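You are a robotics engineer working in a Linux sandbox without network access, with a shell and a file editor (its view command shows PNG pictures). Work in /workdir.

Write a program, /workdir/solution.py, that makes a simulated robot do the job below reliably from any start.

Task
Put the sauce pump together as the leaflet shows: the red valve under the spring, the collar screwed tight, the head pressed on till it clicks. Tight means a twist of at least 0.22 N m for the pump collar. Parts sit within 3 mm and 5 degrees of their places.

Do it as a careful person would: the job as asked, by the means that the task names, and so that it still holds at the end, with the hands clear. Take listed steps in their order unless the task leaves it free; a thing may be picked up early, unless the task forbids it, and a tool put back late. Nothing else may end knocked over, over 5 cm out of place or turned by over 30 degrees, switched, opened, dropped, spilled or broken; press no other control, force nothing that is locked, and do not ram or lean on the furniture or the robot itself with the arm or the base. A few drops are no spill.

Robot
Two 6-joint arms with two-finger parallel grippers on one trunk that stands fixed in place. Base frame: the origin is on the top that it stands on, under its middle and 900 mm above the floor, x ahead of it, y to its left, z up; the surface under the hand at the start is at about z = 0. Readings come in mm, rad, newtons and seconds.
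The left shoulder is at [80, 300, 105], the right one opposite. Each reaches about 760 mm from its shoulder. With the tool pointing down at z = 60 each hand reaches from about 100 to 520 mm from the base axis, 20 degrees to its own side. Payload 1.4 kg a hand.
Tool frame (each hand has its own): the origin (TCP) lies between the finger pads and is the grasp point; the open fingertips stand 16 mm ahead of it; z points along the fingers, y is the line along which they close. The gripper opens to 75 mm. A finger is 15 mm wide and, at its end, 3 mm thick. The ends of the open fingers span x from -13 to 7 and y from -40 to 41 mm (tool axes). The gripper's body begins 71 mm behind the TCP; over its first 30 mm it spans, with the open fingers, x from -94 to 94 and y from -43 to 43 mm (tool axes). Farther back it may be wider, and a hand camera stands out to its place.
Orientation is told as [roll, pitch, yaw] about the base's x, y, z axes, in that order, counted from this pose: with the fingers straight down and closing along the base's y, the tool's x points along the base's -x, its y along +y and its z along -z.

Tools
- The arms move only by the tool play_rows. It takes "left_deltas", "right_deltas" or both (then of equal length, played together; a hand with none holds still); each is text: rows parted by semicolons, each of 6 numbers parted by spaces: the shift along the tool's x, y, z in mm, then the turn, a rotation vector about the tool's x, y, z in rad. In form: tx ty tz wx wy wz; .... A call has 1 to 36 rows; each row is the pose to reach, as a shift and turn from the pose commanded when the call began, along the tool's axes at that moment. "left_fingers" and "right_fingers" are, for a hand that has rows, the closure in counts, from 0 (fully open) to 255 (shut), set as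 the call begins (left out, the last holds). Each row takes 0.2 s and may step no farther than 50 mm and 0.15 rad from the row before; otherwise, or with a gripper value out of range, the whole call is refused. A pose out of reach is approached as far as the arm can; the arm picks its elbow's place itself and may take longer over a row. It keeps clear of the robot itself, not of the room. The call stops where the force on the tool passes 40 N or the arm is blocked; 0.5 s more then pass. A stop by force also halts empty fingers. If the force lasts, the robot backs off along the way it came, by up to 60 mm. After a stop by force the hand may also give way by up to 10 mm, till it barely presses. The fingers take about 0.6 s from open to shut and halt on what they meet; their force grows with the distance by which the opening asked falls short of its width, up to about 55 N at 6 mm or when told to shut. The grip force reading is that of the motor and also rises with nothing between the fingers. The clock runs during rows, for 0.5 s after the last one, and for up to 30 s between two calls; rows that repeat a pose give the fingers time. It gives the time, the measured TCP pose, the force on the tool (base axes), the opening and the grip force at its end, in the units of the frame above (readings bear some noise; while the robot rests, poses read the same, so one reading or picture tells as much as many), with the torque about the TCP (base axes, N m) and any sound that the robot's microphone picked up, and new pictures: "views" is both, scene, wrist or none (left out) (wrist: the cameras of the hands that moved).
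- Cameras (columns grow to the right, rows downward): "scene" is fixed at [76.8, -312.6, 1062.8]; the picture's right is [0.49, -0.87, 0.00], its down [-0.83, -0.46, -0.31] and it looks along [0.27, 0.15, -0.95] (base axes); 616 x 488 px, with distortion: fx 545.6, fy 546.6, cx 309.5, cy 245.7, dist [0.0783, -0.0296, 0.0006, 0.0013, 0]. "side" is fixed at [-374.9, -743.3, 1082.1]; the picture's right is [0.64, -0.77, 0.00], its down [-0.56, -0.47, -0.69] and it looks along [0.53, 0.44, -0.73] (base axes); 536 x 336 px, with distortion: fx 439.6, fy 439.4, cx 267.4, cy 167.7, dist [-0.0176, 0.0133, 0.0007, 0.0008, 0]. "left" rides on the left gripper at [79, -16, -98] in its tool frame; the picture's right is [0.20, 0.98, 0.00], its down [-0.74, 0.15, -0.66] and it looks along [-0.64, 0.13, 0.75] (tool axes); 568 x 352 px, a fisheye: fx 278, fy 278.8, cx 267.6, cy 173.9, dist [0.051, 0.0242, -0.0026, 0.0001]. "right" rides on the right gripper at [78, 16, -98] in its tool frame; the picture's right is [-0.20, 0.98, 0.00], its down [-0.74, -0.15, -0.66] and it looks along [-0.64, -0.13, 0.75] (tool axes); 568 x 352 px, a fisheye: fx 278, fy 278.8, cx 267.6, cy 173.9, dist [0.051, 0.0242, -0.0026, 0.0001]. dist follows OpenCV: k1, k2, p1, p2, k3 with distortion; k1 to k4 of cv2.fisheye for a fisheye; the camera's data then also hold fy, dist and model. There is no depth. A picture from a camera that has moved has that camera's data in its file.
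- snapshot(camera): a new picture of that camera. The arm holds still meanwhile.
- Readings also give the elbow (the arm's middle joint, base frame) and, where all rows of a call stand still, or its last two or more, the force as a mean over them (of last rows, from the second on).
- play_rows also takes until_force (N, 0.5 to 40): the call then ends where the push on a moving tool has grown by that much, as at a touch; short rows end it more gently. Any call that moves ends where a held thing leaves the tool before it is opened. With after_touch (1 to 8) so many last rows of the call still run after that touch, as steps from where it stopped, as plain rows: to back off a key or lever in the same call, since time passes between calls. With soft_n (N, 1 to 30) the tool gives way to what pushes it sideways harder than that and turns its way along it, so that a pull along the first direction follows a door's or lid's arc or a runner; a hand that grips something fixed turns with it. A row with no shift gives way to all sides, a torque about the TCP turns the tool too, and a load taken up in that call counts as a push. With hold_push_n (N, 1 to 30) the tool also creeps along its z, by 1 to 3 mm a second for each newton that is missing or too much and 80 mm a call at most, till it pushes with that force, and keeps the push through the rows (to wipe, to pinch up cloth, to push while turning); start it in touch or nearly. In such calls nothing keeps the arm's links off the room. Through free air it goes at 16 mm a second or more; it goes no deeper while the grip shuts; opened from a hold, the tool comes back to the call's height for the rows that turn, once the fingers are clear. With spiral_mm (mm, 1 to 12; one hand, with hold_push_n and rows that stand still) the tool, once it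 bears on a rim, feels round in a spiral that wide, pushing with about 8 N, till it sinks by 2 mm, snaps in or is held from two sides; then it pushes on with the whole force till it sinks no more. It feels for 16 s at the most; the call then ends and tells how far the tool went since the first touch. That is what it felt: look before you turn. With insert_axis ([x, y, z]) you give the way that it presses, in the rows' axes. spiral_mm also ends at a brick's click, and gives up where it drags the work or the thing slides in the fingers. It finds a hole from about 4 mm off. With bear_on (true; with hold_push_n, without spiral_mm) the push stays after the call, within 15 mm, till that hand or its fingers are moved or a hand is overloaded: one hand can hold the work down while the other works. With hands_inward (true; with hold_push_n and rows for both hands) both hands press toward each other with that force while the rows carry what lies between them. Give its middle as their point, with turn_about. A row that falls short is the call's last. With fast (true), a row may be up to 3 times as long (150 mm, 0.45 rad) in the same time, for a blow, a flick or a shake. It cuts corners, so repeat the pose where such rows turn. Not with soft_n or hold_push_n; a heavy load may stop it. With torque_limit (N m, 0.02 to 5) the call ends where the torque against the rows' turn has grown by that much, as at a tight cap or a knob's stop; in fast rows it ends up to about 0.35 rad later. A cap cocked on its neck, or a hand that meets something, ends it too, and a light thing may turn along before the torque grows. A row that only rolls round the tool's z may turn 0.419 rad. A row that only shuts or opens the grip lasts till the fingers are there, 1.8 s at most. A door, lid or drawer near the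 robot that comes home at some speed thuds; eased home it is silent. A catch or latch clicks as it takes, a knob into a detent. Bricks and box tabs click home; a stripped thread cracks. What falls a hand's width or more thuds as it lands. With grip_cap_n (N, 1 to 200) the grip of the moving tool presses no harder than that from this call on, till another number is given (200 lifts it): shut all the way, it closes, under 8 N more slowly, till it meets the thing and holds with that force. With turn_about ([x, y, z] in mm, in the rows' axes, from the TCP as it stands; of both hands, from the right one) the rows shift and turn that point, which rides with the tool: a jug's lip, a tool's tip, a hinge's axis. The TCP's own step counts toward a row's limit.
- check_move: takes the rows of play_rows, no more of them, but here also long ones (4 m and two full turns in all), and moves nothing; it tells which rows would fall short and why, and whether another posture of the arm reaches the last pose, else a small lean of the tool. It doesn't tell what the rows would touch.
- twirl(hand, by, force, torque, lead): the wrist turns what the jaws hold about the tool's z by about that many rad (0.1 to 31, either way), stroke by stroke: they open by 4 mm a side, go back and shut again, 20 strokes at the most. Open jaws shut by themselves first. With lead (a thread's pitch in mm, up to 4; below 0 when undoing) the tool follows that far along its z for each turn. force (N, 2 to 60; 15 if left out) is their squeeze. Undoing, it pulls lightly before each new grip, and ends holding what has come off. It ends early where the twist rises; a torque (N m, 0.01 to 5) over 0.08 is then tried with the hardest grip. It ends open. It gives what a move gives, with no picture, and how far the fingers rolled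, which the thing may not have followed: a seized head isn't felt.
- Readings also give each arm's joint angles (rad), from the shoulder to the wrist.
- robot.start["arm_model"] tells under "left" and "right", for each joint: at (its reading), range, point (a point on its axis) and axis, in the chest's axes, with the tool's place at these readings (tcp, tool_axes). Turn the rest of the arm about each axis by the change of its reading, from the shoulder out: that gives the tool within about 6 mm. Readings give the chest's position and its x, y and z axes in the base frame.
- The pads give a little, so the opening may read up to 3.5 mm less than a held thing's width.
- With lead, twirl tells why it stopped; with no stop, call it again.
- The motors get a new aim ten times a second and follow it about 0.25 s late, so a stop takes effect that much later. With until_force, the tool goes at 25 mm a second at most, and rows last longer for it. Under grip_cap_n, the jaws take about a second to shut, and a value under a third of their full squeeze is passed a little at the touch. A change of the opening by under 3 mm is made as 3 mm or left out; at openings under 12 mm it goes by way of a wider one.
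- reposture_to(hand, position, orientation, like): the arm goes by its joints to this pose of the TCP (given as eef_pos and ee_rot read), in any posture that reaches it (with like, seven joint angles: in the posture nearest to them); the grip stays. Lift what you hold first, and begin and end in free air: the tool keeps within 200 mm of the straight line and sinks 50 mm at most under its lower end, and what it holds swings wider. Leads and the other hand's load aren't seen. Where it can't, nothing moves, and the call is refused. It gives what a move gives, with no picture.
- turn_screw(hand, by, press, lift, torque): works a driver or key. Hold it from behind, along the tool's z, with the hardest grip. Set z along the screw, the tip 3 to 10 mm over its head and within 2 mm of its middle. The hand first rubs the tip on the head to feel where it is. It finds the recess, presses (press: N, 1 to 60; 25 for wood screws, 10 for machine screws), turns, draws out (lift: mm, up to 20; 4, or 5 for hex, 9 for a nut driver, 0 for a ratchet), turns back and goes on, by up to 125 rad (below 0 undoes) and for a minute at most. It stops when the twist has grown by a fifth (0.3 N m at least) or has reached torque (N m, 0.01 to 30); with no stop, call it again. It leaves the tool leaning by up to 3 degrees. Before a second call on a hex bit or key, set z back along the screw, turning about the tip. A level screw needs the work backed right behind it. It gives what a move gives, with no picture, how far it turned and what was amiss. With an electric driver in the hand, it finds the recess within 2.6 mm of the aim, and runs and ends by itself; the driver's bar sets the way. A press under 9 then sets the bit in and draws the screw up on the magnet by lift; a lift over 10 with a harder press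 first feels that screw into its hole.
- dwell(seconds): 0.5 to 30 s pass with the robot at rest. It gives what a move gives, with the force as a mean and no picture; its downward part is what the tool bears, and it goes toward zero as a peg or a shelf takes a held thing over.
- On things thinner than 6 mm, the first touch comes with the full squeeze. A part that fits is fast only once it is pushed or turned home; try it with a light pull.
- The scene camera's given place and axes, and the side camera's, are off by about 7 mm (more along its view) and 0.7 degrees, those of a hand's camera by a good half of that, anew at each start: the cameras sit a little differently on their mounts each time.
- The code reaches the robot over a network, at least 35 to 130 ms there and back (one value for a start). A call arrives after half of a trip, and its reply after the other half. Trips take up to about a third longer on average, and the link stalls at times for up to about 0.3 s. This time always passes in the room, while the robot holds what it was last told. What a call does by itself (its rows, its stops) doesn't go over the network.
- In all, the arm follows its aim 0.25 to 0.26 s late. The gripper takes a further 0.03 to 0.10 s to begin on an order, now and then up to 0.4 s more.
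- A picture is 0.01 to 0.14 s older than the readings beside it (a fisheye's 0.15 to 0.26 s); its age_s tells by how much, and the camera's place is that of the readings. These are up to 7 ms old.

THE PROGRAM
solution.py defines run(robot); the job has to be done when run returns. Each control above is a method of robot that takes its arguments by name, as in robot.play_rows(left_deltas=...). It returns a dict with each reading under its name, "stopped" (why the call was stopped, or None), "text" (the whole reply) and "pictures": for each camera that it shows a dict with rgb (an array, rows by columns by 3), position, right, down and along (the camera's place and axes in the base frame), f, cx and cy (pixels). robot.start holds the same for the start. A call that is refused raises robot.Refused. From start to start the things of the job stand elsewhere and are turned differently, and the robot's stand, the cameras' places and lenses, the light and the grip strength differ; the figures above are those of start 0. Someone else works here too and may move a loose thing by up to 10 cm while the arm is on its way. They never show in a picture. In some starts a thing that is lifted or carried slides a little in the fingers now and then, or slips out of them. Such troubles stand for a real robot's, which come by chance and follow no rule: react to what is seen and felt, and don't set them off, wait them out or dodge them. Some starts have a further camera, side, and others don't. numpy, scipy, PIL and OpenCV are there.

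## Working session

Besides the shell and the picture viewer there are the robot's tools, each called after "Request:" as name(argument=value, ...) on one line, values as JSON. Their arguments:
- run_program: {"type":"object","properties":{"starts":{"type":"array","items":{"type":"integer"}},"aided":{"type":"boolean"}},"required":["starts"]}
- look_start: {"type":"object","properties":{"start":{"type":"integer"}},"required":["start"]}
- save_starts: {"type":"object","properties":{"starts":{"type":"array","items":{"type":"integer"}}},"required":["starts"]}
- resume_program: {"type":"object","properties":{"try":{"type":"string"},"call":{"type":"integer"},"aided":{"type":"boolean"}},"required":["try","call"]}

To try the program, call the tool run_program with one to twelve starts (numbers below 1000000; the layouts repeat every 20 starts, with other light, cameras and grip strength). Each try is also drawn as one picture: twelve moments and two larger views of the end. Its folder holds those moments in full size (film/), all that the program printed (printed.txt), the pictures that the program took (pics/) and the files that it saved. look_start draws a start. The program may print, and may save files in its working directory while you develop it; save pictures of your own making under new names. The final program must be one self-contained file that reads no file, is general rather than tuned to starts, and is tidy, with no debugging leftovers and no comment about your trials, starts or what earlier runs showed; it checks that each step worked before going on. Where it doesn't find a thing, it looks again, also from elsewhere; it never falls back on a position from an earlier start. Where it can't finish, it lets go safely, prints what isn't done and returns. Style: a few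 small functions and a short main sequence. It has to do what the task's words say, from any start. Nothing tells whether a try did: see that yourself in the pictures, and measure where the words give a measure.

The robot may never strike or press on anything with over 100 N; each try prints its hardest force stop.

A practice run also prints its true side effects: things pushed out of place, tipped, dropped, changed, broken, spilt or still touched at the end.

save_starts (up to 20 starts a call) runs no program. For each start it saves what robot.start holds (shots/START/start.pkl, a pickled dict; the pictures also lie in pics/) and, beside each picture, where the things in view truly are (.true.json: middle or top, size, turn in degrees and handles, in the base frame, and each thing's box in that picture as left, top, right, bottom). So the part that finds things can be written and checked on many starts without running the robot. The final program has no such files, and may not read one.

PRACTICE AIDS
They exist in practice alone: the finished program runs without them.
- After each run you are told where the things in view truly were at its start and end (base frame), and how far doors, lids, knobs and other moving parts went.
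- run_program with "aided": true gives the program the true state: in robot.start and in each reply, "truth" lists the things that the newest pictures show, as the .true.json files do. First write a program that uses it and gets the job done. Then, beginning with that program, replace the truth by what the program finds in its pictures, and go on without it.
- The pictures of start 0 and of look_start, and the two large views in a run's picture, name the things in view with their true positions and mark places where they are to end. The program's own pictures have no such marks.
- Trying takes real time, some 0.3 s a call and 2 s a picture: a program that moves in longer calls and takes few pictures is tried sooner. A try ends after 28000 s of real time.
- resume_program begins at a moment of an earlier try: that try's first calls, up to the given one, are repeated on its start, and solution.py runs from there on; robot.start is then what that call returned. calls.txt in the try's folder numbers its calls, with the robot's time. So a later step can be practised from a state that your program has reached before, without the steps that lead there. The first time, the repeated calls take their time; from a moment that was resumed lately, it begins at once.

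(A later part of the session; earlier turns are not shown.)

View /workdir/v/a.jpg

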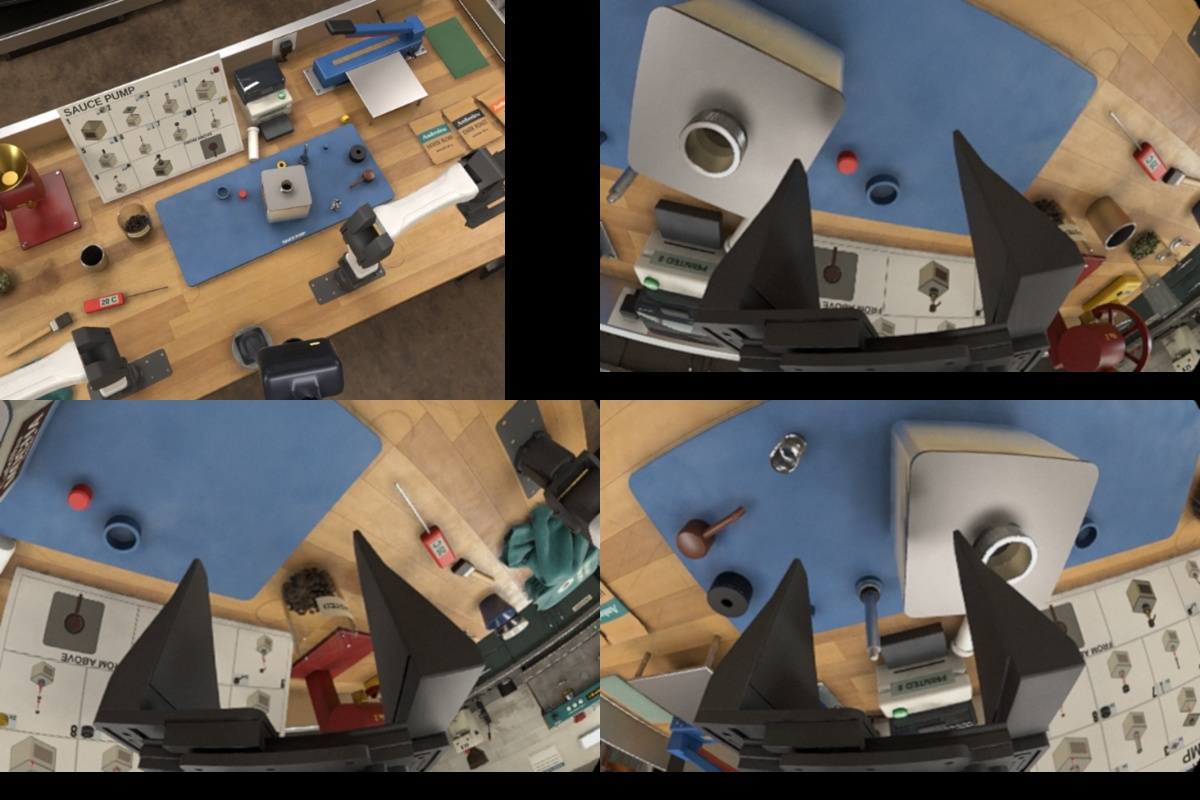

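```bash
cd /workdir && ls && wc -l src/*.py
```

```text
__pycache__
dev.py
ed.py
exp.py
fit0.py
free.pkl
lib0.py
mont.py
old
p1.py
pics
plot.py
runs
shots
solution.py
src
start0
t_a.py
t_c.py
t_cal.py
t_cal2.py
t_cap.py
t_cmd.py
t_cmd2.py
t_coil.py
t_col.py
t_col2.py
t_col3.py
t_cr.py
t_d.py
t_diag.py
t_diag2.py
t_dim.py
t_e.py
t_f.py
t_fix.py
t_fix2.py
t_fix3.py
t_free.py
t_j.py
t_k.py
t_l.py
t_lab.py
t_lab2.py
t_m.py
t_p.py
t_plan.py
t_prof.py
t_q.py
t_r.py
t_reg.py
t_s.py
t_show.py
t_v.py
t_w.py
t_x.py
tbl.py
tbl.txt
v
  445 src/a_core.py
  243 src/b_shapes.py
  250 src/c_see.py
  117 src/d_calib.py
  182 src/e_plan.py
  184 src/f_job.py
  345 src/g_work.py
   22 src/h_main.py
 1788 total
```

```bash
cd /workdir && cat src/a_core.py
```

```text
"""Puts the sauce pump together: lid, barrel, valve, spring, plunger, collar, two rings and the head.

Lengths are in mm and angles in rad. A pose is a 4x4 matrix in the base frame; most helpers also take stacks of them.
"""
import itertools
from dataclasses import dataclass, field, replace
from functools import cache, cached_property

import cv2
import numpy as np
from numpy.linalg import inv, norm
from scipy.spatial import ConvexHull
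from scipy.spatial.transform import Rotation

X, Y, Z = np.eye(3)
DEG = np.pi / 180


class Trouble(Exception):
    """A step did not work out."""


# ---------------------------------------------------------------- geometry

def shift(vector):
    vector = np.asarray(vector, float)
    pose = np.tile(np.eye(4), vector.shape[:-1] + (1, 1))
    pose[..., :3, 3] = vector
    return pose


def turn(axis, angle):
    vector = np.asarray(angle, float)[..., None] * axis
    pose = shift(0 * vector)
    pose[..., :3, :3] = Rotation.from_rotvec(vector.reshape(-1, 3)).as_matrix().reshape(vector.shape + (3,))
    return pose


def from_row(row):
    """The pose for a shift and a rotation vector."""
    return shift(row[..., :3]) @ turn(row[..., 3:], 1.0)


def to_row(pose):
    return np.concatenate([pose[..., :3, 3], Rotation.from_matrix(pose[..., :3, :3]).as_rotvec()], -1)


def place(pose):
    return pose[..., :3, 3]


def yaw(pose):
    return np.arctan2(pose[..., 1, 0], pose[..., 0, 0])


def tilt(pose):
    return np.arccos(np.clip(pose[..., 2, 2], -1, 1))


def apply(pose, points):
    return points @ np.swapaxes(pose[..., :3, :3], -1, -2) + pose[..., None, :3, 3]


def unit(vector):
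    return vector / np.maximum(norm(vector, axis=-1, keepdims=True), 1e-9)


def wrap(angle, period=2 * np.pi):
    return (angle + period / 2) % period - period / 2


def grid(*values):
    return [mesh.ravel() for mesh in np.meshgrid(*values, indexing="ij")]


def robust_step(residuals, x, rounds=8):
    """Improves x, whose prior is the unit normal, by one linearisation; residuals well over 0.5 count as outliers."""
    here = residuals(x)
    slopes = np.transpose([(residuals(x + 1e-3 * axis) - here) / 1e-3 for axis in np.eye(len(x))])
    step = 0 * x
    for _ in range(rounds):
        weighted = slopes.T * (1 / (1 + ((here + slopes @ step) / 0.5) ** 2))
        step = -np.linalg.solve(weighted @ slopes + np.eye(len(x)), weighted @ here + x)
    return x + step


def tool_pose(position, heading, lean, roll=0.0):
    """The fingers point down, swung by lean towards the compass direction heading."""
    return shift(position) @ turn(Z, heading) @ turn(Y, np.pi - lean) @ turn(Z, roll)


# ---------------------------------------------------------------- kinematics

SIDES = {"left": 1, "right": -1}
LOWEST = np.array([-2.58, -1.535, 0.035, -1.535, 0.035, -2.059])
HIGHEST = np.array([2.58, 2.059, 3.054, 1.535, 3.106, 2.059])
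BACKLASH = np.array([0.04, 0.03, 0, 0.1, 0.18, 0.18]) * DEG  # how far a joint trails its reading
STICTION = np.array([0.08, 0.2, 0.12, 0.56, 0.53, 0.55]) * DEG  # how far the reading trails the command
COMPLIANCE = np.array([0.2, 0.18, 0.14, 2.1, 2.1, 2.1]) * DEG / 1000  # how far a joint yields to each N mm
RUN_UP = np.array([0.35, 0.5, 0.7, 0, 0, 0]) * DEG  # a swing that gets the big joints sliding
UPPER_ARM, FOREARM, WRIST, HAND = np.array([[0, 0, 264], [-60, 0, 245], [0, 0, 73.7], [44, 0, 166.5]])
PINCH = np.array([-1.0, 0, 8])  # the point of the pads that is laid on a part's axis
FINGERTIP = np.array([0, 0, 14.5])


def links(side, joints):
    """Frames of shoulder, elbow, forearm's end, wrist and tool; side is 1 for the left arm and -1 for the right."""
    q = np.moveaxis(joints, -1, 0)
    shoulder = shift([60, 300 * side, 105]) @ turn(Z, -side * q[0]) @ shift(20 * X) @ turn(Y, q[1])
    elbow = shoulder @ shift(UPPER_ARM) @ turn(Y, q[2])
    forearm = elbow @ shift(FOREARM) @ turn(Y, q[3])
    wrist = forearm @ shift(WRIST) @ turn(X, side * (np.pi / 2 - q[4]))
    return shoulder, elbow, forearm, wrist, wrist @ turn(Z, -side * q[5]) @ shift(HAND)


def solve_joints(side, tool):
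    """Inverse kinematics; NaN where the arm is too short."""
    wrist = place(tool @ shift(-HAND)) - [60, 300 * side, 105]
    heading = np.arctan2(wrist[..., 1], wrist[..., 0])
    axes = turn(Z, -heading) @ tool
    pitch = np.arctan2(axes[..., 0, 2], axes[..., 2, 2]) % (2 * np.pi)
    out = norm(wrist[..., :2], axis=-1) - 20 - WRIST[2] * np.sin(pitch)
    up = wrist[..., 2] - WRIST[2] * np.cos(pitch)
    a, b, crank = norm(UPPER_ARM), norm(FOREARM), np.arctan2(FOREARM[0], FOREARM[2])
    cosine = (out ** 2 + up ** 2 - a * a - b * b) / (2 * a * b)
    bend = np.arccos(np.where(abs(cosine) <= 1, cosine, np.nan))
    shoulder = np.arctan2(out, up) - np.arctan2(b * np.sin(bend), a + b * cosine)
    return np.stack([-side * heading, shoulder, bend - crank, pitch - shoulder - bend + crank,
                     np.pi / 2 + side * np.arcsin(np.clip(axes[..., 1, 2], -1, 1)),
                     -side * np.arctan2(axes[..., 1, 0], axes[..., 1, 1])], -1)


# ---------------------------------------------------------------- cameras

def camera_pose(picture):
    pose = shift(picture["position"])
    pose[:3, :3] = Rotation.from_matrix(np.transpose([picture[key] for key in ("right", "down", "along")])).as_matrix()
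    return pose


@dataclass(eq=False)
class View:
    """A picture with its camera's pose and with the joints, tool poses and openings of both arms at that moment."""
    camera: str
    picture: dict
    pose: np.ndarray
    joints: dict
    hands: dict
    balance: np.ndarray  # the gains that take the camera's colour cast away
    maps: dict = field(default_factory=dict)

    @cached_property
    def linear(self):
        return (self.picture["rgb"].astype(np.float32) / 255) ** 1.5

    def project(self, points, pose=None):
        pose = self.pose if pose is None else pose
        x, y, z = np.moveaxis((points - place(pose)) @ pose[:3, :3], -1, 0)
        lens = self.picture
        if lens["model"] == "fisheye":
            radius = np.hypot(x, y) + 1e-9
            angle = np.minimum(np.arctan2(radius, z), 1.6)
            scale = angle * np.polyval([*lens["dist"][3::-1], 1], angle ** 2) / radius
            u, v = x * scale, y * scale
        else:
            k1, k2, p1, p2, k3 = lens["dist"]
            x, y = x / np.maximum(z, 1), y / np.maximum(z, 1)
            square = np.minimum(x * x + y * y, 1.5)
            scale = np.polyval([k3, k2, k1, 1], square)
            u = x * scale + 2 * p1 * x * y + p2 * (square + 2 * x * x)
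            v = y * scale + 2 * p2 * x * y + p1 * (square + 2 * y * y)
        return np.stack([lens["f"] * u + lens["cx"], lens["fy"] * v + lens["cy"]], -1)

    def moved(self, move):
        """The same picture, with its camera and that camera's hand taken to lie elsewhere."""
        hands = {name: (move @ tool if name == self.camera else tool, opening) for name, (tool, opening) in self.hands.items()}
        return replace(self, pose=move @ self.pose, hands=hands)

    def rays(self, pixels):
        """Unit directions in the camera's frame."""
        lens = self.picture
        matrix = np.array([[lens["f"], 0, lens["cx"]], [0, lens["fy"], lens["cy"]], [0, 0, 1]])
        undistort = cv2.fisheye.undistortPoints if lens["model"] == "fisheye" else cv2.undistortPoints
        flat = undistort(np.array(pixels, float).reshape(-1, 1, 2), matrix, np.array(lens["dist"], float))[:, 0]
        return unit(np.c_[flat, np.ones(len(flat))])


def sample(image, pixels):
    """Interpolated values; NaN outside the picture."""
    flat = np.ascontiguousarray(pixels, np.float32).reshape(-1, 2)
    rows = np.resize(flat, (len(flat) // 512 + 1, 512, 2))
    values = cv2.remap(image, rows, None, cv2.INTER_LINEAR, borderValue=[np.nan] * 4)
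    return values.reshape(-1, *image.shape[2:])[:len(flat)].reshape(pixels.shape[:-1] + image.shape[2:])


def pixels_across(view, points, outwards, along, pose=None):
    """Pixels of edge points, and the edge's unit normals in the picture on the side that outwards points to."""
    pixels, out, ahead = (view.project(points + 0.2 * step, pose) for step in (0, outwards, along))
    normals = unit(ahead - pixels)[..., ::-1] * [1, -1]
    return pixels, normals * np.where(((out - pixels) * normals).sum(-1, keepdims=True) < 0, -1, 1)


def strongest_step(strength, offsets, spread):
    """For each row of edge strengths: the offset of the best peak near zero, and that peak's height."""
    strength = np.nan_to_num(strength)
    before, here, after = strength[:, :-2], strength[:, 1:-1], strength[:, 2:]
    peaks = np.where((here >= before) & (here > after) & (before != 0) & (after != 0), np.maximum(here, 0), 0)
    best = np.arange(len(peaks)), (np.sqrt(peaks) * np.exp(-0.5 * (offsets[1:-1] / spread) ** 2)).argmax(1)
    bulge = np.minimum(before[best] - 2 * here[best] + after[best], -1e-9)
    fraction = np.clip(0.5 * (before[best] - after[best]) / bulge, -0.5, 0.5)
    return offsets[1:-1][best[1]] + fraction * (offsets[1] - offsets[0]), peaks[best]


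# ---------------------------------------------------------------- arms

class ArmModel:
    """How an arm and its camera truly lie at given readings.

    The error holds 6 joint offsets, 6 numbers for the camera's mount, the shoulder's sag and a shift of the base."""

    def __init__(self, side, mount, error):
        self.side, self.mount, self.error = side, mount @ from_row(error[6:12]), error
        home = solve_joints(side, tool_pose([400, 297 * side, 130], 0, 0))
        wrong, right = place(links(side, np.array([home + self.offsets(home), home]))[-1])
        self.base = shift(error[13:] + right - wrong)

    def offsets(self, joints):
        return self.error[:6] + (self.error[12] + 0.002) * (np.sin(joints[..., 1:2]) - 0.3) * np.eye(6)[1]

    def links(self, joints):
        return [self.base @ link for link in links(self.side, joints + self.offsets(joints))]

    def tool(self, joints):
        return self.links(joints)[-1]

    def solve(self, tool):
        joints = solve_joints(self.side, inv(self.base) @ tool)
        return joints - self.offsets(joints - self.error[:6])


def room(joints):
    """How far these joints are from the nearest limit."""
    return np.nan_to_num(np.minimum(joints - LOWEST, HIGHEST - joints).min(-1), nan=-9)


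class Arm:
    """One arm: its readings, and moves to true poses."""

    def __init__(self, rig, name, side):
        self.rig, self.name, self.side = rig, name, side
        self.read_joints = solve_joints(side, self.read_pose())
        self.slack, self.extra = np.zeros((2, 6))  # the backlash taken up, and what commands have on top to beat friction
        self.aim = self.joints()  # where the present command takes the joints if nothing is in the way
        self.drawn_mount = inv(self.read_pose()) @ camera_pose(rig.robot.start["pictures"][name])
        self.model = ArmModel(side, self.drawn_mount, np.zeros(16))
        self.load = self.hold = self.source = None  # the part in the fingers, its pose in the tool's frame, where it was

    def reading(self, key):
        return np.array(self.rig.reply[f"{self.name}_{key}"])

    def read_pose(self):
        roll, pitch, heading = self.reading("ee_rot")
        return shift(self.reading("eef_pos")) @ turn(Z, heading) @ turn(Y, pitch) @ turn(X, roll) @ turn(Y, np.pi)

    def update(self):
        moved = solve_joints(self.side, self.read_pose()) - self.read_joints
        self.slack, self.read_joints = np.clip(self.slack + moved, -BACKLASH, BACKLASH), self.read_joints + moved
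        if self.load:
            self.load.pose = self.pose() @ self.hold

    def joints(self):
        return self.read_joints - self.slack

    def pose(self):
        return self.model.tool(self.joints())

    def opening(self):
        return float(self.reading("opening"))

    def rows(self, path, gain):
        """Text rows that lead through these joints, allowing for backlash and stiction."""
        most, commands = BACKLASH + STICTION, [self.aim + self.extra]
        for step, joints in zip(np.diff([self.aim, *path], axis=0), path):
            self.extra = np.clip(self.extra + gain * step, -most, most)
            commands.append(joints + self.extra)
        tools = links(self.side, np.array(commands))[-1]
        return ";".join(" ".join(f"{value:.4f}" for value in row) for row in to_row(inv(tools[0]) @ tools[1:]))

    def play(self, path, opening=None, gain=6, trust=1.0, **options):
        """One call. Trust is how far the readings after it tell where the command lies; in touch they do not."""
        options[self.name + "_deltas"] = self.rows([*self.between(self.aim, path[0], 42), *path[1:]], gain)
        if opening is not None:
            options[self.name + "_fingers"] = int(round(255 * (1 - opening / 75)))
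        reply = self.rig.call("play_rows", **options)
        if reply["stopped"]:
            self.extra, trust = self.slack, 1.0
        self.aim = path[-1] + trust * (self.joints() - path[-1])
        if self.load and self.opening() < 4:
            lost, self.load = self.load, None
            raise Trouble(f"the {lost.name} slipped out of the fingers")
        return reply

    def between(self, start, end, step=35.0):
        """Evenly spaced joints after start, up to end, close enough to be rows."""
        tools = links(self.side, np.linspace(start, end, 9))[-1]
        moves = to_row(inv(tools[:-1]) @ tools[1:])
        count = 8 * max(norm(moves[:, :3], axis=1).max() / step, norm(moves[:, 3:], axis=1).max() / 0.1)
        return np.linspace(start, end, int(count) + 2)[1:]

    def swing(self, *waypoints, **options):
        """Goes through these joints."""
        corners = [self.joints(), *waypoints]
        path = np.vstack([self.between(a, b) for a, b in zip(corners, corners[1:])] + 2 * [corners[-1]])
        for begin in range(0, len(path), 32):
            reply = self.play(path[begin:begin + 32], **options)
            if reply["stopped"]:
                raise Trouble(f"the {self.name} arm was stopped on its way: {reply['stopped']}")

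    def line(self, goal, step=15.0):
        """Joints along the straight way to a tool pose."""
        start = self.pose()
        move = to_row(inv(start) @ goal)
        count = min(30, int(max(norm(move[:3]) / step, norm(move[3:]) / 0.08)) + 1)
        path = self.model.solve(start @ from_row(np.linspace(0, 1, count + 1)[1:, None] * move))
        if np.isnan(path).any():
            raise Trouble(f"a place is out of the {self.name} arm's reach")
        return path

    def slide(self, goal, step=15.0, **options):
        path = self.line(goal, step)
        return self.play([*path, path[-1], path[-1]], **options)

    def at(self, point, joints=None):
        """Where a point of the tool's frame is, or would be at these joints."""
        return place(self.model.tool(self.joints() if joints is None else joints) @ shift(point))

    def slopes(self, point):
        """How it moves with each joint."""
        return (self.at(point, self.joints() + 1e-4 * np.eye(6)) - self.at(point)) / 1e-4

    def reach(self, point, targets):
        """Joints that take it to these near places by shoulder and elbow alone; the wrist would stick."""
        joints, steps = np.tile(self.aim, (len(targets), 1)), inv(self.slopes(point)[:3])
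        for _ in range(3):
            joints[:, :3] += (targets - self.at(point, joints)) @ steps
        return joints

    def settle(self, goal, point, step=15.0):
        """Goes straight to a tool pose, and corrects until this point of the tool's frame is in its place."""
        target = place(goal @ shift(point))
        self.slide(goal, step)
        for within in (1.0, 1.2, 1.5):
            if norm((target - self.at(point)) * [1, 1, 0.6]) > within:
                self.play(self.reach(point, [target] * 2), gain=2, soft_n=30)

    def arrive(self, point, target, onward=0.0):
        """Brings the point down to a place, and that much onward. The joints always come from the same side, so that
        their friction always leaves them equally far behind."""
        above, *path = self.reach(point, target - np.outer([-6, *np.arange(0, onward, 2), onward], self.rig.up))
        run_up = np.copysign(np.maximum(abs(path[0] - above), RUN_UP), path[0] - above + 1e-4)
        self.play([*(path[0] - np.outer([1, 0.65, 0.35, 0.12], run_up)), *path, path[-1]], trust=0.7 * (not onward), soft_n=30)
        self.slack[:3] = np.copysign(BACKLASH, run_up)[:3]

    def wiggle(self, point, radius):
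        """Feels about for an opening in a widening spiral, bearing down a little more as it goes, and comes back to its middle."""
        share = np.linspace(0, 1, 35)[1:]
        radii, angles = radius * np.minimum(0.3 + 0.9 * share, 5 - 5 * share), 11 * np.pi * share
        across = np.cross(self.rig.up, np.c_[radii * np.cos(angles), radii * np.sin(angles), 0 * share])
        self.play(self.reach(point, self.at(point) + across - np.outer(2.5 * share - 1, self.rig.up)), trust=0, soft_n=30)

    def push(self):
        return self.reading("ft_force") @ self.rig.up

    def lower(self, goal, point, force):
        """Goes straight down to a tool pose, pushing with about that force at the most, and then eases off.

        The soft joints are wound up just as an upright force bends them. Returns how far the point stays above its goal."""
        def height(joints=None):
            return (self.at(point, joints) - place(goal @ shift(point))) @ up

        def line(level):
            return self.model.solve(shift(level * up) @ goal)

        up, options = self.rig.up, {"soft_n": 30} if force <= 15 else {}
        top, now = height(self.aim), height()
        astray, lag, sliding = self.aim - line(top), now - top, False
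        for call in range(60):
            rises = self.slopes(point) @ up
            bend, give, spare = -COMPLIANCE * rises, COMPLIANCE @ rises ** 2, force - self.push()
            load = min(max(self.push() - 3, 0), max(lag - 1.5, 0) / give * 2)
            if now + 0.3 * load < 0.5 or lag > 2.5 and (spare < 0 or lag > 3 + 1.3 * force * give):
                break
            if sliding or lag < 2.5:
                stride, wind = np.clip(min(now / 2 - 4, spare / 2.5 + 3), 2, 6), 0
            else:
                stride, wind = 0, np.clip(0.6 * give * (spare + 2), 1.5, 6)
            level, wound = now - np.clip(lag, 0, 2) - stride, max(lag - 2, 0) + wind
            aim = line(level) + astray * np.clip(1 - (top - level) / 15, 0, 1) + wound * bend / give
            self.play([aim] * 2, gain=0 if call else 6, trust=0, **options)
            sliding, now = now - height() > 0.65 * (stride + wind), height()
            lag = now - level + wound
        if lag > 2.5:
            self.ease_off()
        return height()

    def ease_off(self):
        """Takes the push off what the tool bears on; the readings rise as the arm's links straighten."""
        for _ in range(4):
            before = self.at(PINCH)
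            self.play([self.joints()] * 2, gain=0, trust=0)
            if (self.at(PINCH) - before) @ self.rig.up < 1.5 and self.push() < 10:
                break

    def grip(self, opening, **options):
        return self.play([self.aim] * 4, opening, **options)


class Rig:
    """The robot with its newest readings."""

    def __init__(self, robot):
        self.robot, self.reply, self.up = robot, robot.start, Z  # up is the direction against which parts are pushed in
        self.arms = {name: Arm(self, name, side) for name, side in SIDES.items()}
        self.scene_error, self.balance = np.zeros(6), {camera: np.ones(3) for camera in ("scene", *SIDES)}

    def call(self, control, **options):
        try:
            self.reply = getattr(self.robot, control)(**options)
        except self.robot.Refused as refusal:
            raise Trouble(f"{control} was refused: {refusal}") from refusal
        for arm in self.arms.values():
            arm.update()
        return self.reply

    def look(self, camera):
        picture = self.robot.snapshot(camera=camera)["pictures"][camera]
        if camera in self.arms:
            pose = self.arms[camera].pose() @ self.arms[camera].model.mount
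        else:
            pose = camera_pose(picture) @ from_row(self.scene_error)
        return View(camera, picture, pose, {name: arm.joints() for name, arm in self.arms.items()},
                    {name: (arm.pose(), arm.opening()) for name, arm in self.arms.items()}, self.balance[camera])

    def other(self, arm):
        return self.arms["right" if arm.name == "left" else "left"]
```

```bash
cd /workdir && cat src/b_shapes.py
```

```text
# ---------------------------------------------------------------- shapes

class Solid:
    """The convex hull of some corners, with points spread along its edges."""

    def __init__(self, corners, colour=None):
        self.corners, self.colour = np.array(corners, float), colour
        self.centre = self.corners.mean(0)
        self.radius = norm(self.corners - self.centre, axis=1).max()
        hull = ConvexHull(self.corners)
        self.planes, normals, samples = np.unique(hull.equations.round(5), axis=0), hull.equations[:, :3], []
        for face, k in zip(*np.nonzero(hull.neighbors > np.arange(len(normals))[:, None])):
            other = hull.neighbors[face, k]
            if normals[face] @ normals[other] < 0.9999:
                a, b = self.corners[np.delete(hull.simplices[face], k)]
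                count = int(norm(b - a) / max(3, self.radius / 12)) + 1
                samples += [(a + (i + 0.5) / count * (b - a), (b - a) / count, normals[face], normals[other])
                            for i in range(count)]
        self.points, self.along, *self.faces = np.moveaxis(np.array(samples), 1, 0)

    @cached_property
    def skin(self):
        """Points spread over the surface."""
        spacing, triangles = np.clip(self.radius / 9, 4, 14), self.corners[ConvexHull(self.corners).simplices]
        shares = np.array([(a, b, 24 - a - b) for a in range(25) for b in range(25 - a)]) / 24
        points = np.vstack([self.corners, *(shares @ triangles)])
        return points[np.unique(np.round(points / spacing), axis=0, return_index=True)[1]]

    def moved(self, pose):
        return Solid(apply(pose, self.corners), self.colour)

    def distance(self, points):
        """From outside a lower bound; negative inside."""
        distance = norm(points - self.centre, axis=-1) - self.radius
        near = distance < 30
        distance[near] = (points[near] @ self.planes[:, :3].T + self.planes[:, 3]).max(-1)
        return distance

    def hides(self, eye, points, depth=1.0):
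        """Whether the line from the eye to each point, drawn out by depth, passes through the solid."""
        lines, middle = points - eye, self.centre - eye
        hidden = (lines @ middle) ** 2 > (lines ** 2).sum(-1) * (middle @ middle - self.radius ** 2)
        if hidden.any():
            slope = lines[hidden] @ self.planes[:, :3].T + 1e-12
            meet = -(eye @ self.planes[:, :3].T + self.planes[:, 3] + 0.05) / slope
            enter, leave = np.where(slope < 0, meet, 0).max(-1), np.where(slope > 0, meet, depth).min(-1)
            hidden[hidden] = np.maximum(enter, 0) < np.minimum(leave, depth)
        return hidden


def slab(width, depth, corner, low, high, colour=None):
    """An upright block with rounded corners."""
    angles = (np.arange(32) + 0.5) * np.pi / 16
    round_ = np.c_[np.cos(angles), np.sin(angles)]
    rim = np.sign(round_) * [width / 2 - corner, depth / 2 - corner] + 1.002 * corner * round_
    return Solid([(*point, z) for point in rim for z in (low, high)], colour)


def disc(width, low, high, colour=None):
    return slab(width, width, width / 2, low, high, colour)


def lathe(colour, *profile):
    """A round solid from pairs of width and height."""
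    return Solid(np.vstack([disc(width, z, z + 1).corners[::2] for width, z in profile]), colour)


def hole(width, height):
    return disc(width, height - 0.05, height + 0.05, "hole")


def box(x, y, z, colour=None):
    return Solid(list(itertools.product(x, y, z)), colour)


@dataclass(eq=False)
class Thing:
    name: str
    solids: list
    pose: np.ndarray = None
    berth: float = 1.0  # how wide a berth it is given, compared with other things

    def outline(self, eye):
        """Where each coloured solid ends as seen from the eye: its colour and, in the thing's frame, the points,
        the outward directions and the steps along the edge."""
        eye = place(inv(self.pose) @ shift(eye))
        for solid in (solid for solid in self.solids if solid.colour):
            facing = [((eye - solid.points) * normals).sum(1) > 0 for normals in solid.faces]
            rim = np.nonzero(facing[0] != facing[1])[0]
            for other in (other for other in self.solids if other is not solid):
                rim = rim[~other.hides(eye, solid.points[rim], 9 if other.colour == solid.colour else 1)]
            yield solid.colour, solid.points[rim], sum(solid.faces)[rim], solid.along[rim]

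    def hides(self, eye, points):
        eye, points = place(inv(self.pose) @ shift(eye)), apply(inv(self.pose), points)
        return np.any([solid.hides(eye, points) for solid in self.solids], axis=0)

    def distance(self, points):
        local = apply(inv(self.pose), points)
        return np.min([solid.distance(local) for solid in self.solids], axis=0)

    def at(self, pose):
        return replace(self, pose=pose)


def clearance(movers, obstacles, enough=12.0):
    """The narrowest gap, counted in berths, for each pose in the movers' stacks of poses."""
    gaps = np.full(len(movers[0].pose), enough)
    pieces = [(mover.pose, solid) for mover in movers for solid in mover.solids]
    centres = np.array([place(poses @ shift(solid.centre)) for poses, solid in pieces])
    for obstacle in obstacles:
        for (poses, solid), distance in zip(pieces, obstacle.distance(centres)):
            near = np.flatnonzero((distance - solid.radius < gaps * obstacle.berth) & (gaps > 0))
            for some in (near[begin:begin + 30] for begin in range(0, len(near), 30)):
                gap = obstacle.distance(apply(poses[some], solid.skin)).min(-1) / obstacle.berth
                gaps[some] = np.minimum(gaps[some], gap)
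    return gaps


FINGER = np.array([(5.94, 0, 14.53), (5.94, 2.6, 14.53), (-6.11, 0, 14.53), (-6.11, 2.6, 14.53), (-18.63, 0, 0.53),
                   (-18.63, 4, 0.53), (6.57, 6.93, -12.85), (7.23, 16.75, -38), (7.3, 0, -57), (7.3, 16.75, -57),
                   (-66, 0, -57), (-66, 9, -57)])
FINGERS = [Solid(FINGER), Solid(FINGER * [1, -1, 1])]
PALM = box((-76, 26), (-46, 46), (-82, -57))
BODY = [disc(62, -135, -80).moved(shift(-44 * X)),
        box((-20, 70), (-22, 22), (-112, -88)), box((58, 98), (-36, 36), (-122, -80)),
        box((-80, -8), (-42, 42), (-200, -130))]


def hand(tool, opening):
    fingers = [Thing("finger", [finger], tool @ shift(sign * opening / 2 * Y)) for finger, sign in zip(FINGERS, (1, -1))]
    return fingers + [Thing("palm", [PALM], tool), Thing("body", BODY, tool)]


def hands(view):
    """What of the grippers can get in a picture's way."""
    pieces = [(name, piece) for name in SIDES for piece in hand(*view.hands[name])]
    return [piece for name, piece in pieces if (name, piece.name) != (view.camera, "body")]


def limbs(arm, joints, opening):
    """The arm from the elbow on, as things."""
    _, elbow, forearm, _, tool = arm.model.links(joints)
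    return hand(tool, opening) + [Thing("forearm", FOREARM_SOLIDS, elbow), Thing("wrist", WRIST_SOLIDS, forearm)]


FOREARM_SOLIDS = [box((-95, -25), (-35, 35), (-30, 245))]
WRIST_SOLIDS = [box((-38, 38), (-42, 42), (-35, 100))]
UPPER_ARM_SOLIDS = [box((-42, 42), (-48, 48), (-40, 305))]

BOARD_TOP, BOARD_COLOUR = 12.0, np.array([100, 130, 161])
SOCKETS = [disc(width, 0, height).moved(shift([x, y, BOARD_TOP]))
           for x, y, width, height in ((75, -125, 30, 8), (75, 125, 38, 16), (75, -200, 10, 14))]
BOARD = [slab(260, 620, 14, 0, BOARD_TOP, "blue"), *SOCKETS]
PLUNGER_SOCKET = np.array([75, -125, BOARD_TOP])


def fixtures(board):
    """What stands fast: the top, the board with its sockets, the robot's feet, and room for what is behind the board."""
    leaflet = Solid([(x, y, z) for x, z in ((190, 0), (360, 270), (420, 270), (420, 0)) for y in (0, 490)])
    printer = [box((175, 260), (-150, -45), (0, 28)), box((224, 400), (-165, -25), (0, 102))]
    sealer = [box((97, 400), (-545, -345), (0, 58)), box((240, 400), (-620, -245), (0, 230))]
    behind = [leaflet, *printer, *sealer, box((15, 130), (325, 550), (0, 105)), box((110, 400), (440, 800), (0, 330))]
    feet = [disc(width, 0, height).moved(shift([x, y, 0]))
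            for x, y, width, height in ((0, 0, 110, 600), (60, 300, 110, 150), (60, -300, 110, 150))]
    return [Thing("top", [box((-300, 900), (-900, 900), (-50, -1.5))], np.eye(4), 0.3),
            Thing("board", BOARD[:1], shift(-Z) @ board.pose, 0.3), Thing("behind", behind, board.pose, 0.7),
            Thing("sockets", SOCKETS, board.pose), Thing("feet", feet, np.eye(4))]


@dataclass
class Gate:
    """Where a rim of a part has to pass a rim of one that is in place: both heights in the parts' own frames, how
    far the part has to go to be surely past it, the push that this may take, how far the part that went in before
    may still stick out there, and how much lower the way is narrowest."""
    target: str
    own: float
    other: float
    depth: float
    force: float
    blocked: float = 0.0
    narrows: float = 0.0


@dataclass(eq=False)
class Part(Thing):
    """A part of the pump; its frame lies in the middle of its underside. Heights on the pump count from the
    crock's underside, and the crock's label and the head's spout point along x."""
    grips: tuple = ()  # where it can be held: height and width, best first
    turns: int = 24  # in how many positions about its axis it is the same
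    gates: tuple = ()  # the narrow places that it has to pass
    mouth: float = 0.0  # its height when just clear of the pump
    free: float = 0.0  # the height from which it can be let go
    seat: float = 0.0  # its height when home
    spare: float = 2.0  # how much higher it may be left
    lean: float = 4.0  # by how many degrees it may be left leaning
    force: float = 8.0  # the hardest push that it is given
    reversible: bool = False
    peg: bool = False  # it goes into a hole that the fingers cannot follow it into

    @property
    def middle(self):
        return self.solids[0].centre * Z

    @property
    def length(self):
        return max(solid.corners[:, 2].max() for solid in self.solids)


BARREL_TOP = 130.0
SUNK = ("valve", "spring")  # these are only set into the barrel; the plunger takes them home


def pump_parts():
    """The parts in the leaflet's order."""
    spout = disc(7.3, 15, 60, "brown").moved(shift(16 * Z) @ turn(Y, 90 * DEG))
    nozzle = disc(7, 0, 10, "brown").moved(shift([59, 0, 16]) @ turn(Y, 150 * DEG))
    ring = dict(solids=[disc(24, 0, 12, "yellow"), hole(13, 0), hole(13, 12)], grips=((11, 24), (13, 24), (6, 24)),
                gates=(Gate("plunger", 0, 95, 20, 7, narrows=10),), mouth=197, free=178, spare=3, lean=6, reversible=True)
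    parts = [
        Part("crock", [slab(110, 110, 8, 1, 99, "cream"), slab(111.5, 111.5, 8, 0, 100, "pale"),
                       slab(100, 100, 6, 100, 100.1, "hole")], turns=1),
        Part("lid", [slab(114, 114, 10, 9, 11, "white"), slab(113, 113, 10, 6, 9), slab(98, 98, 8, 0, 6),
                     disc(35.5, 11, 26, "steel"), hole(28, 26.5)],
             grips=((23, 36), (25, 36)), turns=4, gates=(Gate("crock", 0, 100, 6, 7),), mouth=100, free=94, seat=94, lean=2),
        Part("barrel", [lathe("white", (24, 0), (28, 2), (28, 86)), disc(35, 86, 96, "white"), hole(22.4, 96)],
             grips=((95, 35), (68, 28), (50, 28), (32, 28), (14, 28)), gates=(Gate("lid", 0, 26, 14, 16),),
             mouth=120, free=103, seat=34, force=24, peg=True),
        Part("valve", [lathe("red", (17, 0), (20.5, 1.7), (20.5, 14.3), (17, 16))], grips=((17, 21), (15, 21), (8, 21)),
             gates=(Gate("barrel", 0, 96, 7, 16),), mouth=130, free=126, seat=40, spare=90, force=16, reversible=True, peg=True),
        Part("spring", [disc(20, 0, 46, "coil")], grips=((42, 20), (25, 20)),
             gates=(Gate("barrel", 0, 96, 10, 20, 8),), mouth=130, free=100, seat=56, spare=48, force=22, reversible=True, peg=True),
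        Part("plunger", [disc(20.5, 0, 17.5, "black"), disc(22, 7, 11.7, "white"),
                         disc(12, 17.5, 85, "steel"), lathe("steel", (7.7, 85), (7.7, 93), (5, 95))],
             grips=((58, 12), (72, 12)), gates=(Gate("barrel", 0, 96, 10, 30, 13),), mouth=130, free=104, seat=102, lean=12, force=33, peg=True),
        Part("collar", [disc(46, 0, 26, "black"), hole(12.8, 26), hole(36, 0)], grips=((17, 46), (21, 46), (13, 46)),
             gates=(Gate("plunger", 22, 95, 20, 7, narrows=10), Gate("lid", 0, 36, 8, 7)),
             mouth=197, free=121, seat=108),
        Part("first ring", **ring, seat=134),
        Part("second ring", **ring, seat=146),
        Part("head", [lathe("brown", (33.5, 0), (33.5, 22), (29, 25)), spout, nozzle], grips=((14, 34), (18, 34)),
             turns=1, gates=(Gate("plunger", 0, 95, 6, 7),), mouth=197, free=187, seat=187, force=28)]
    return {part.name: part for part in parts}
```

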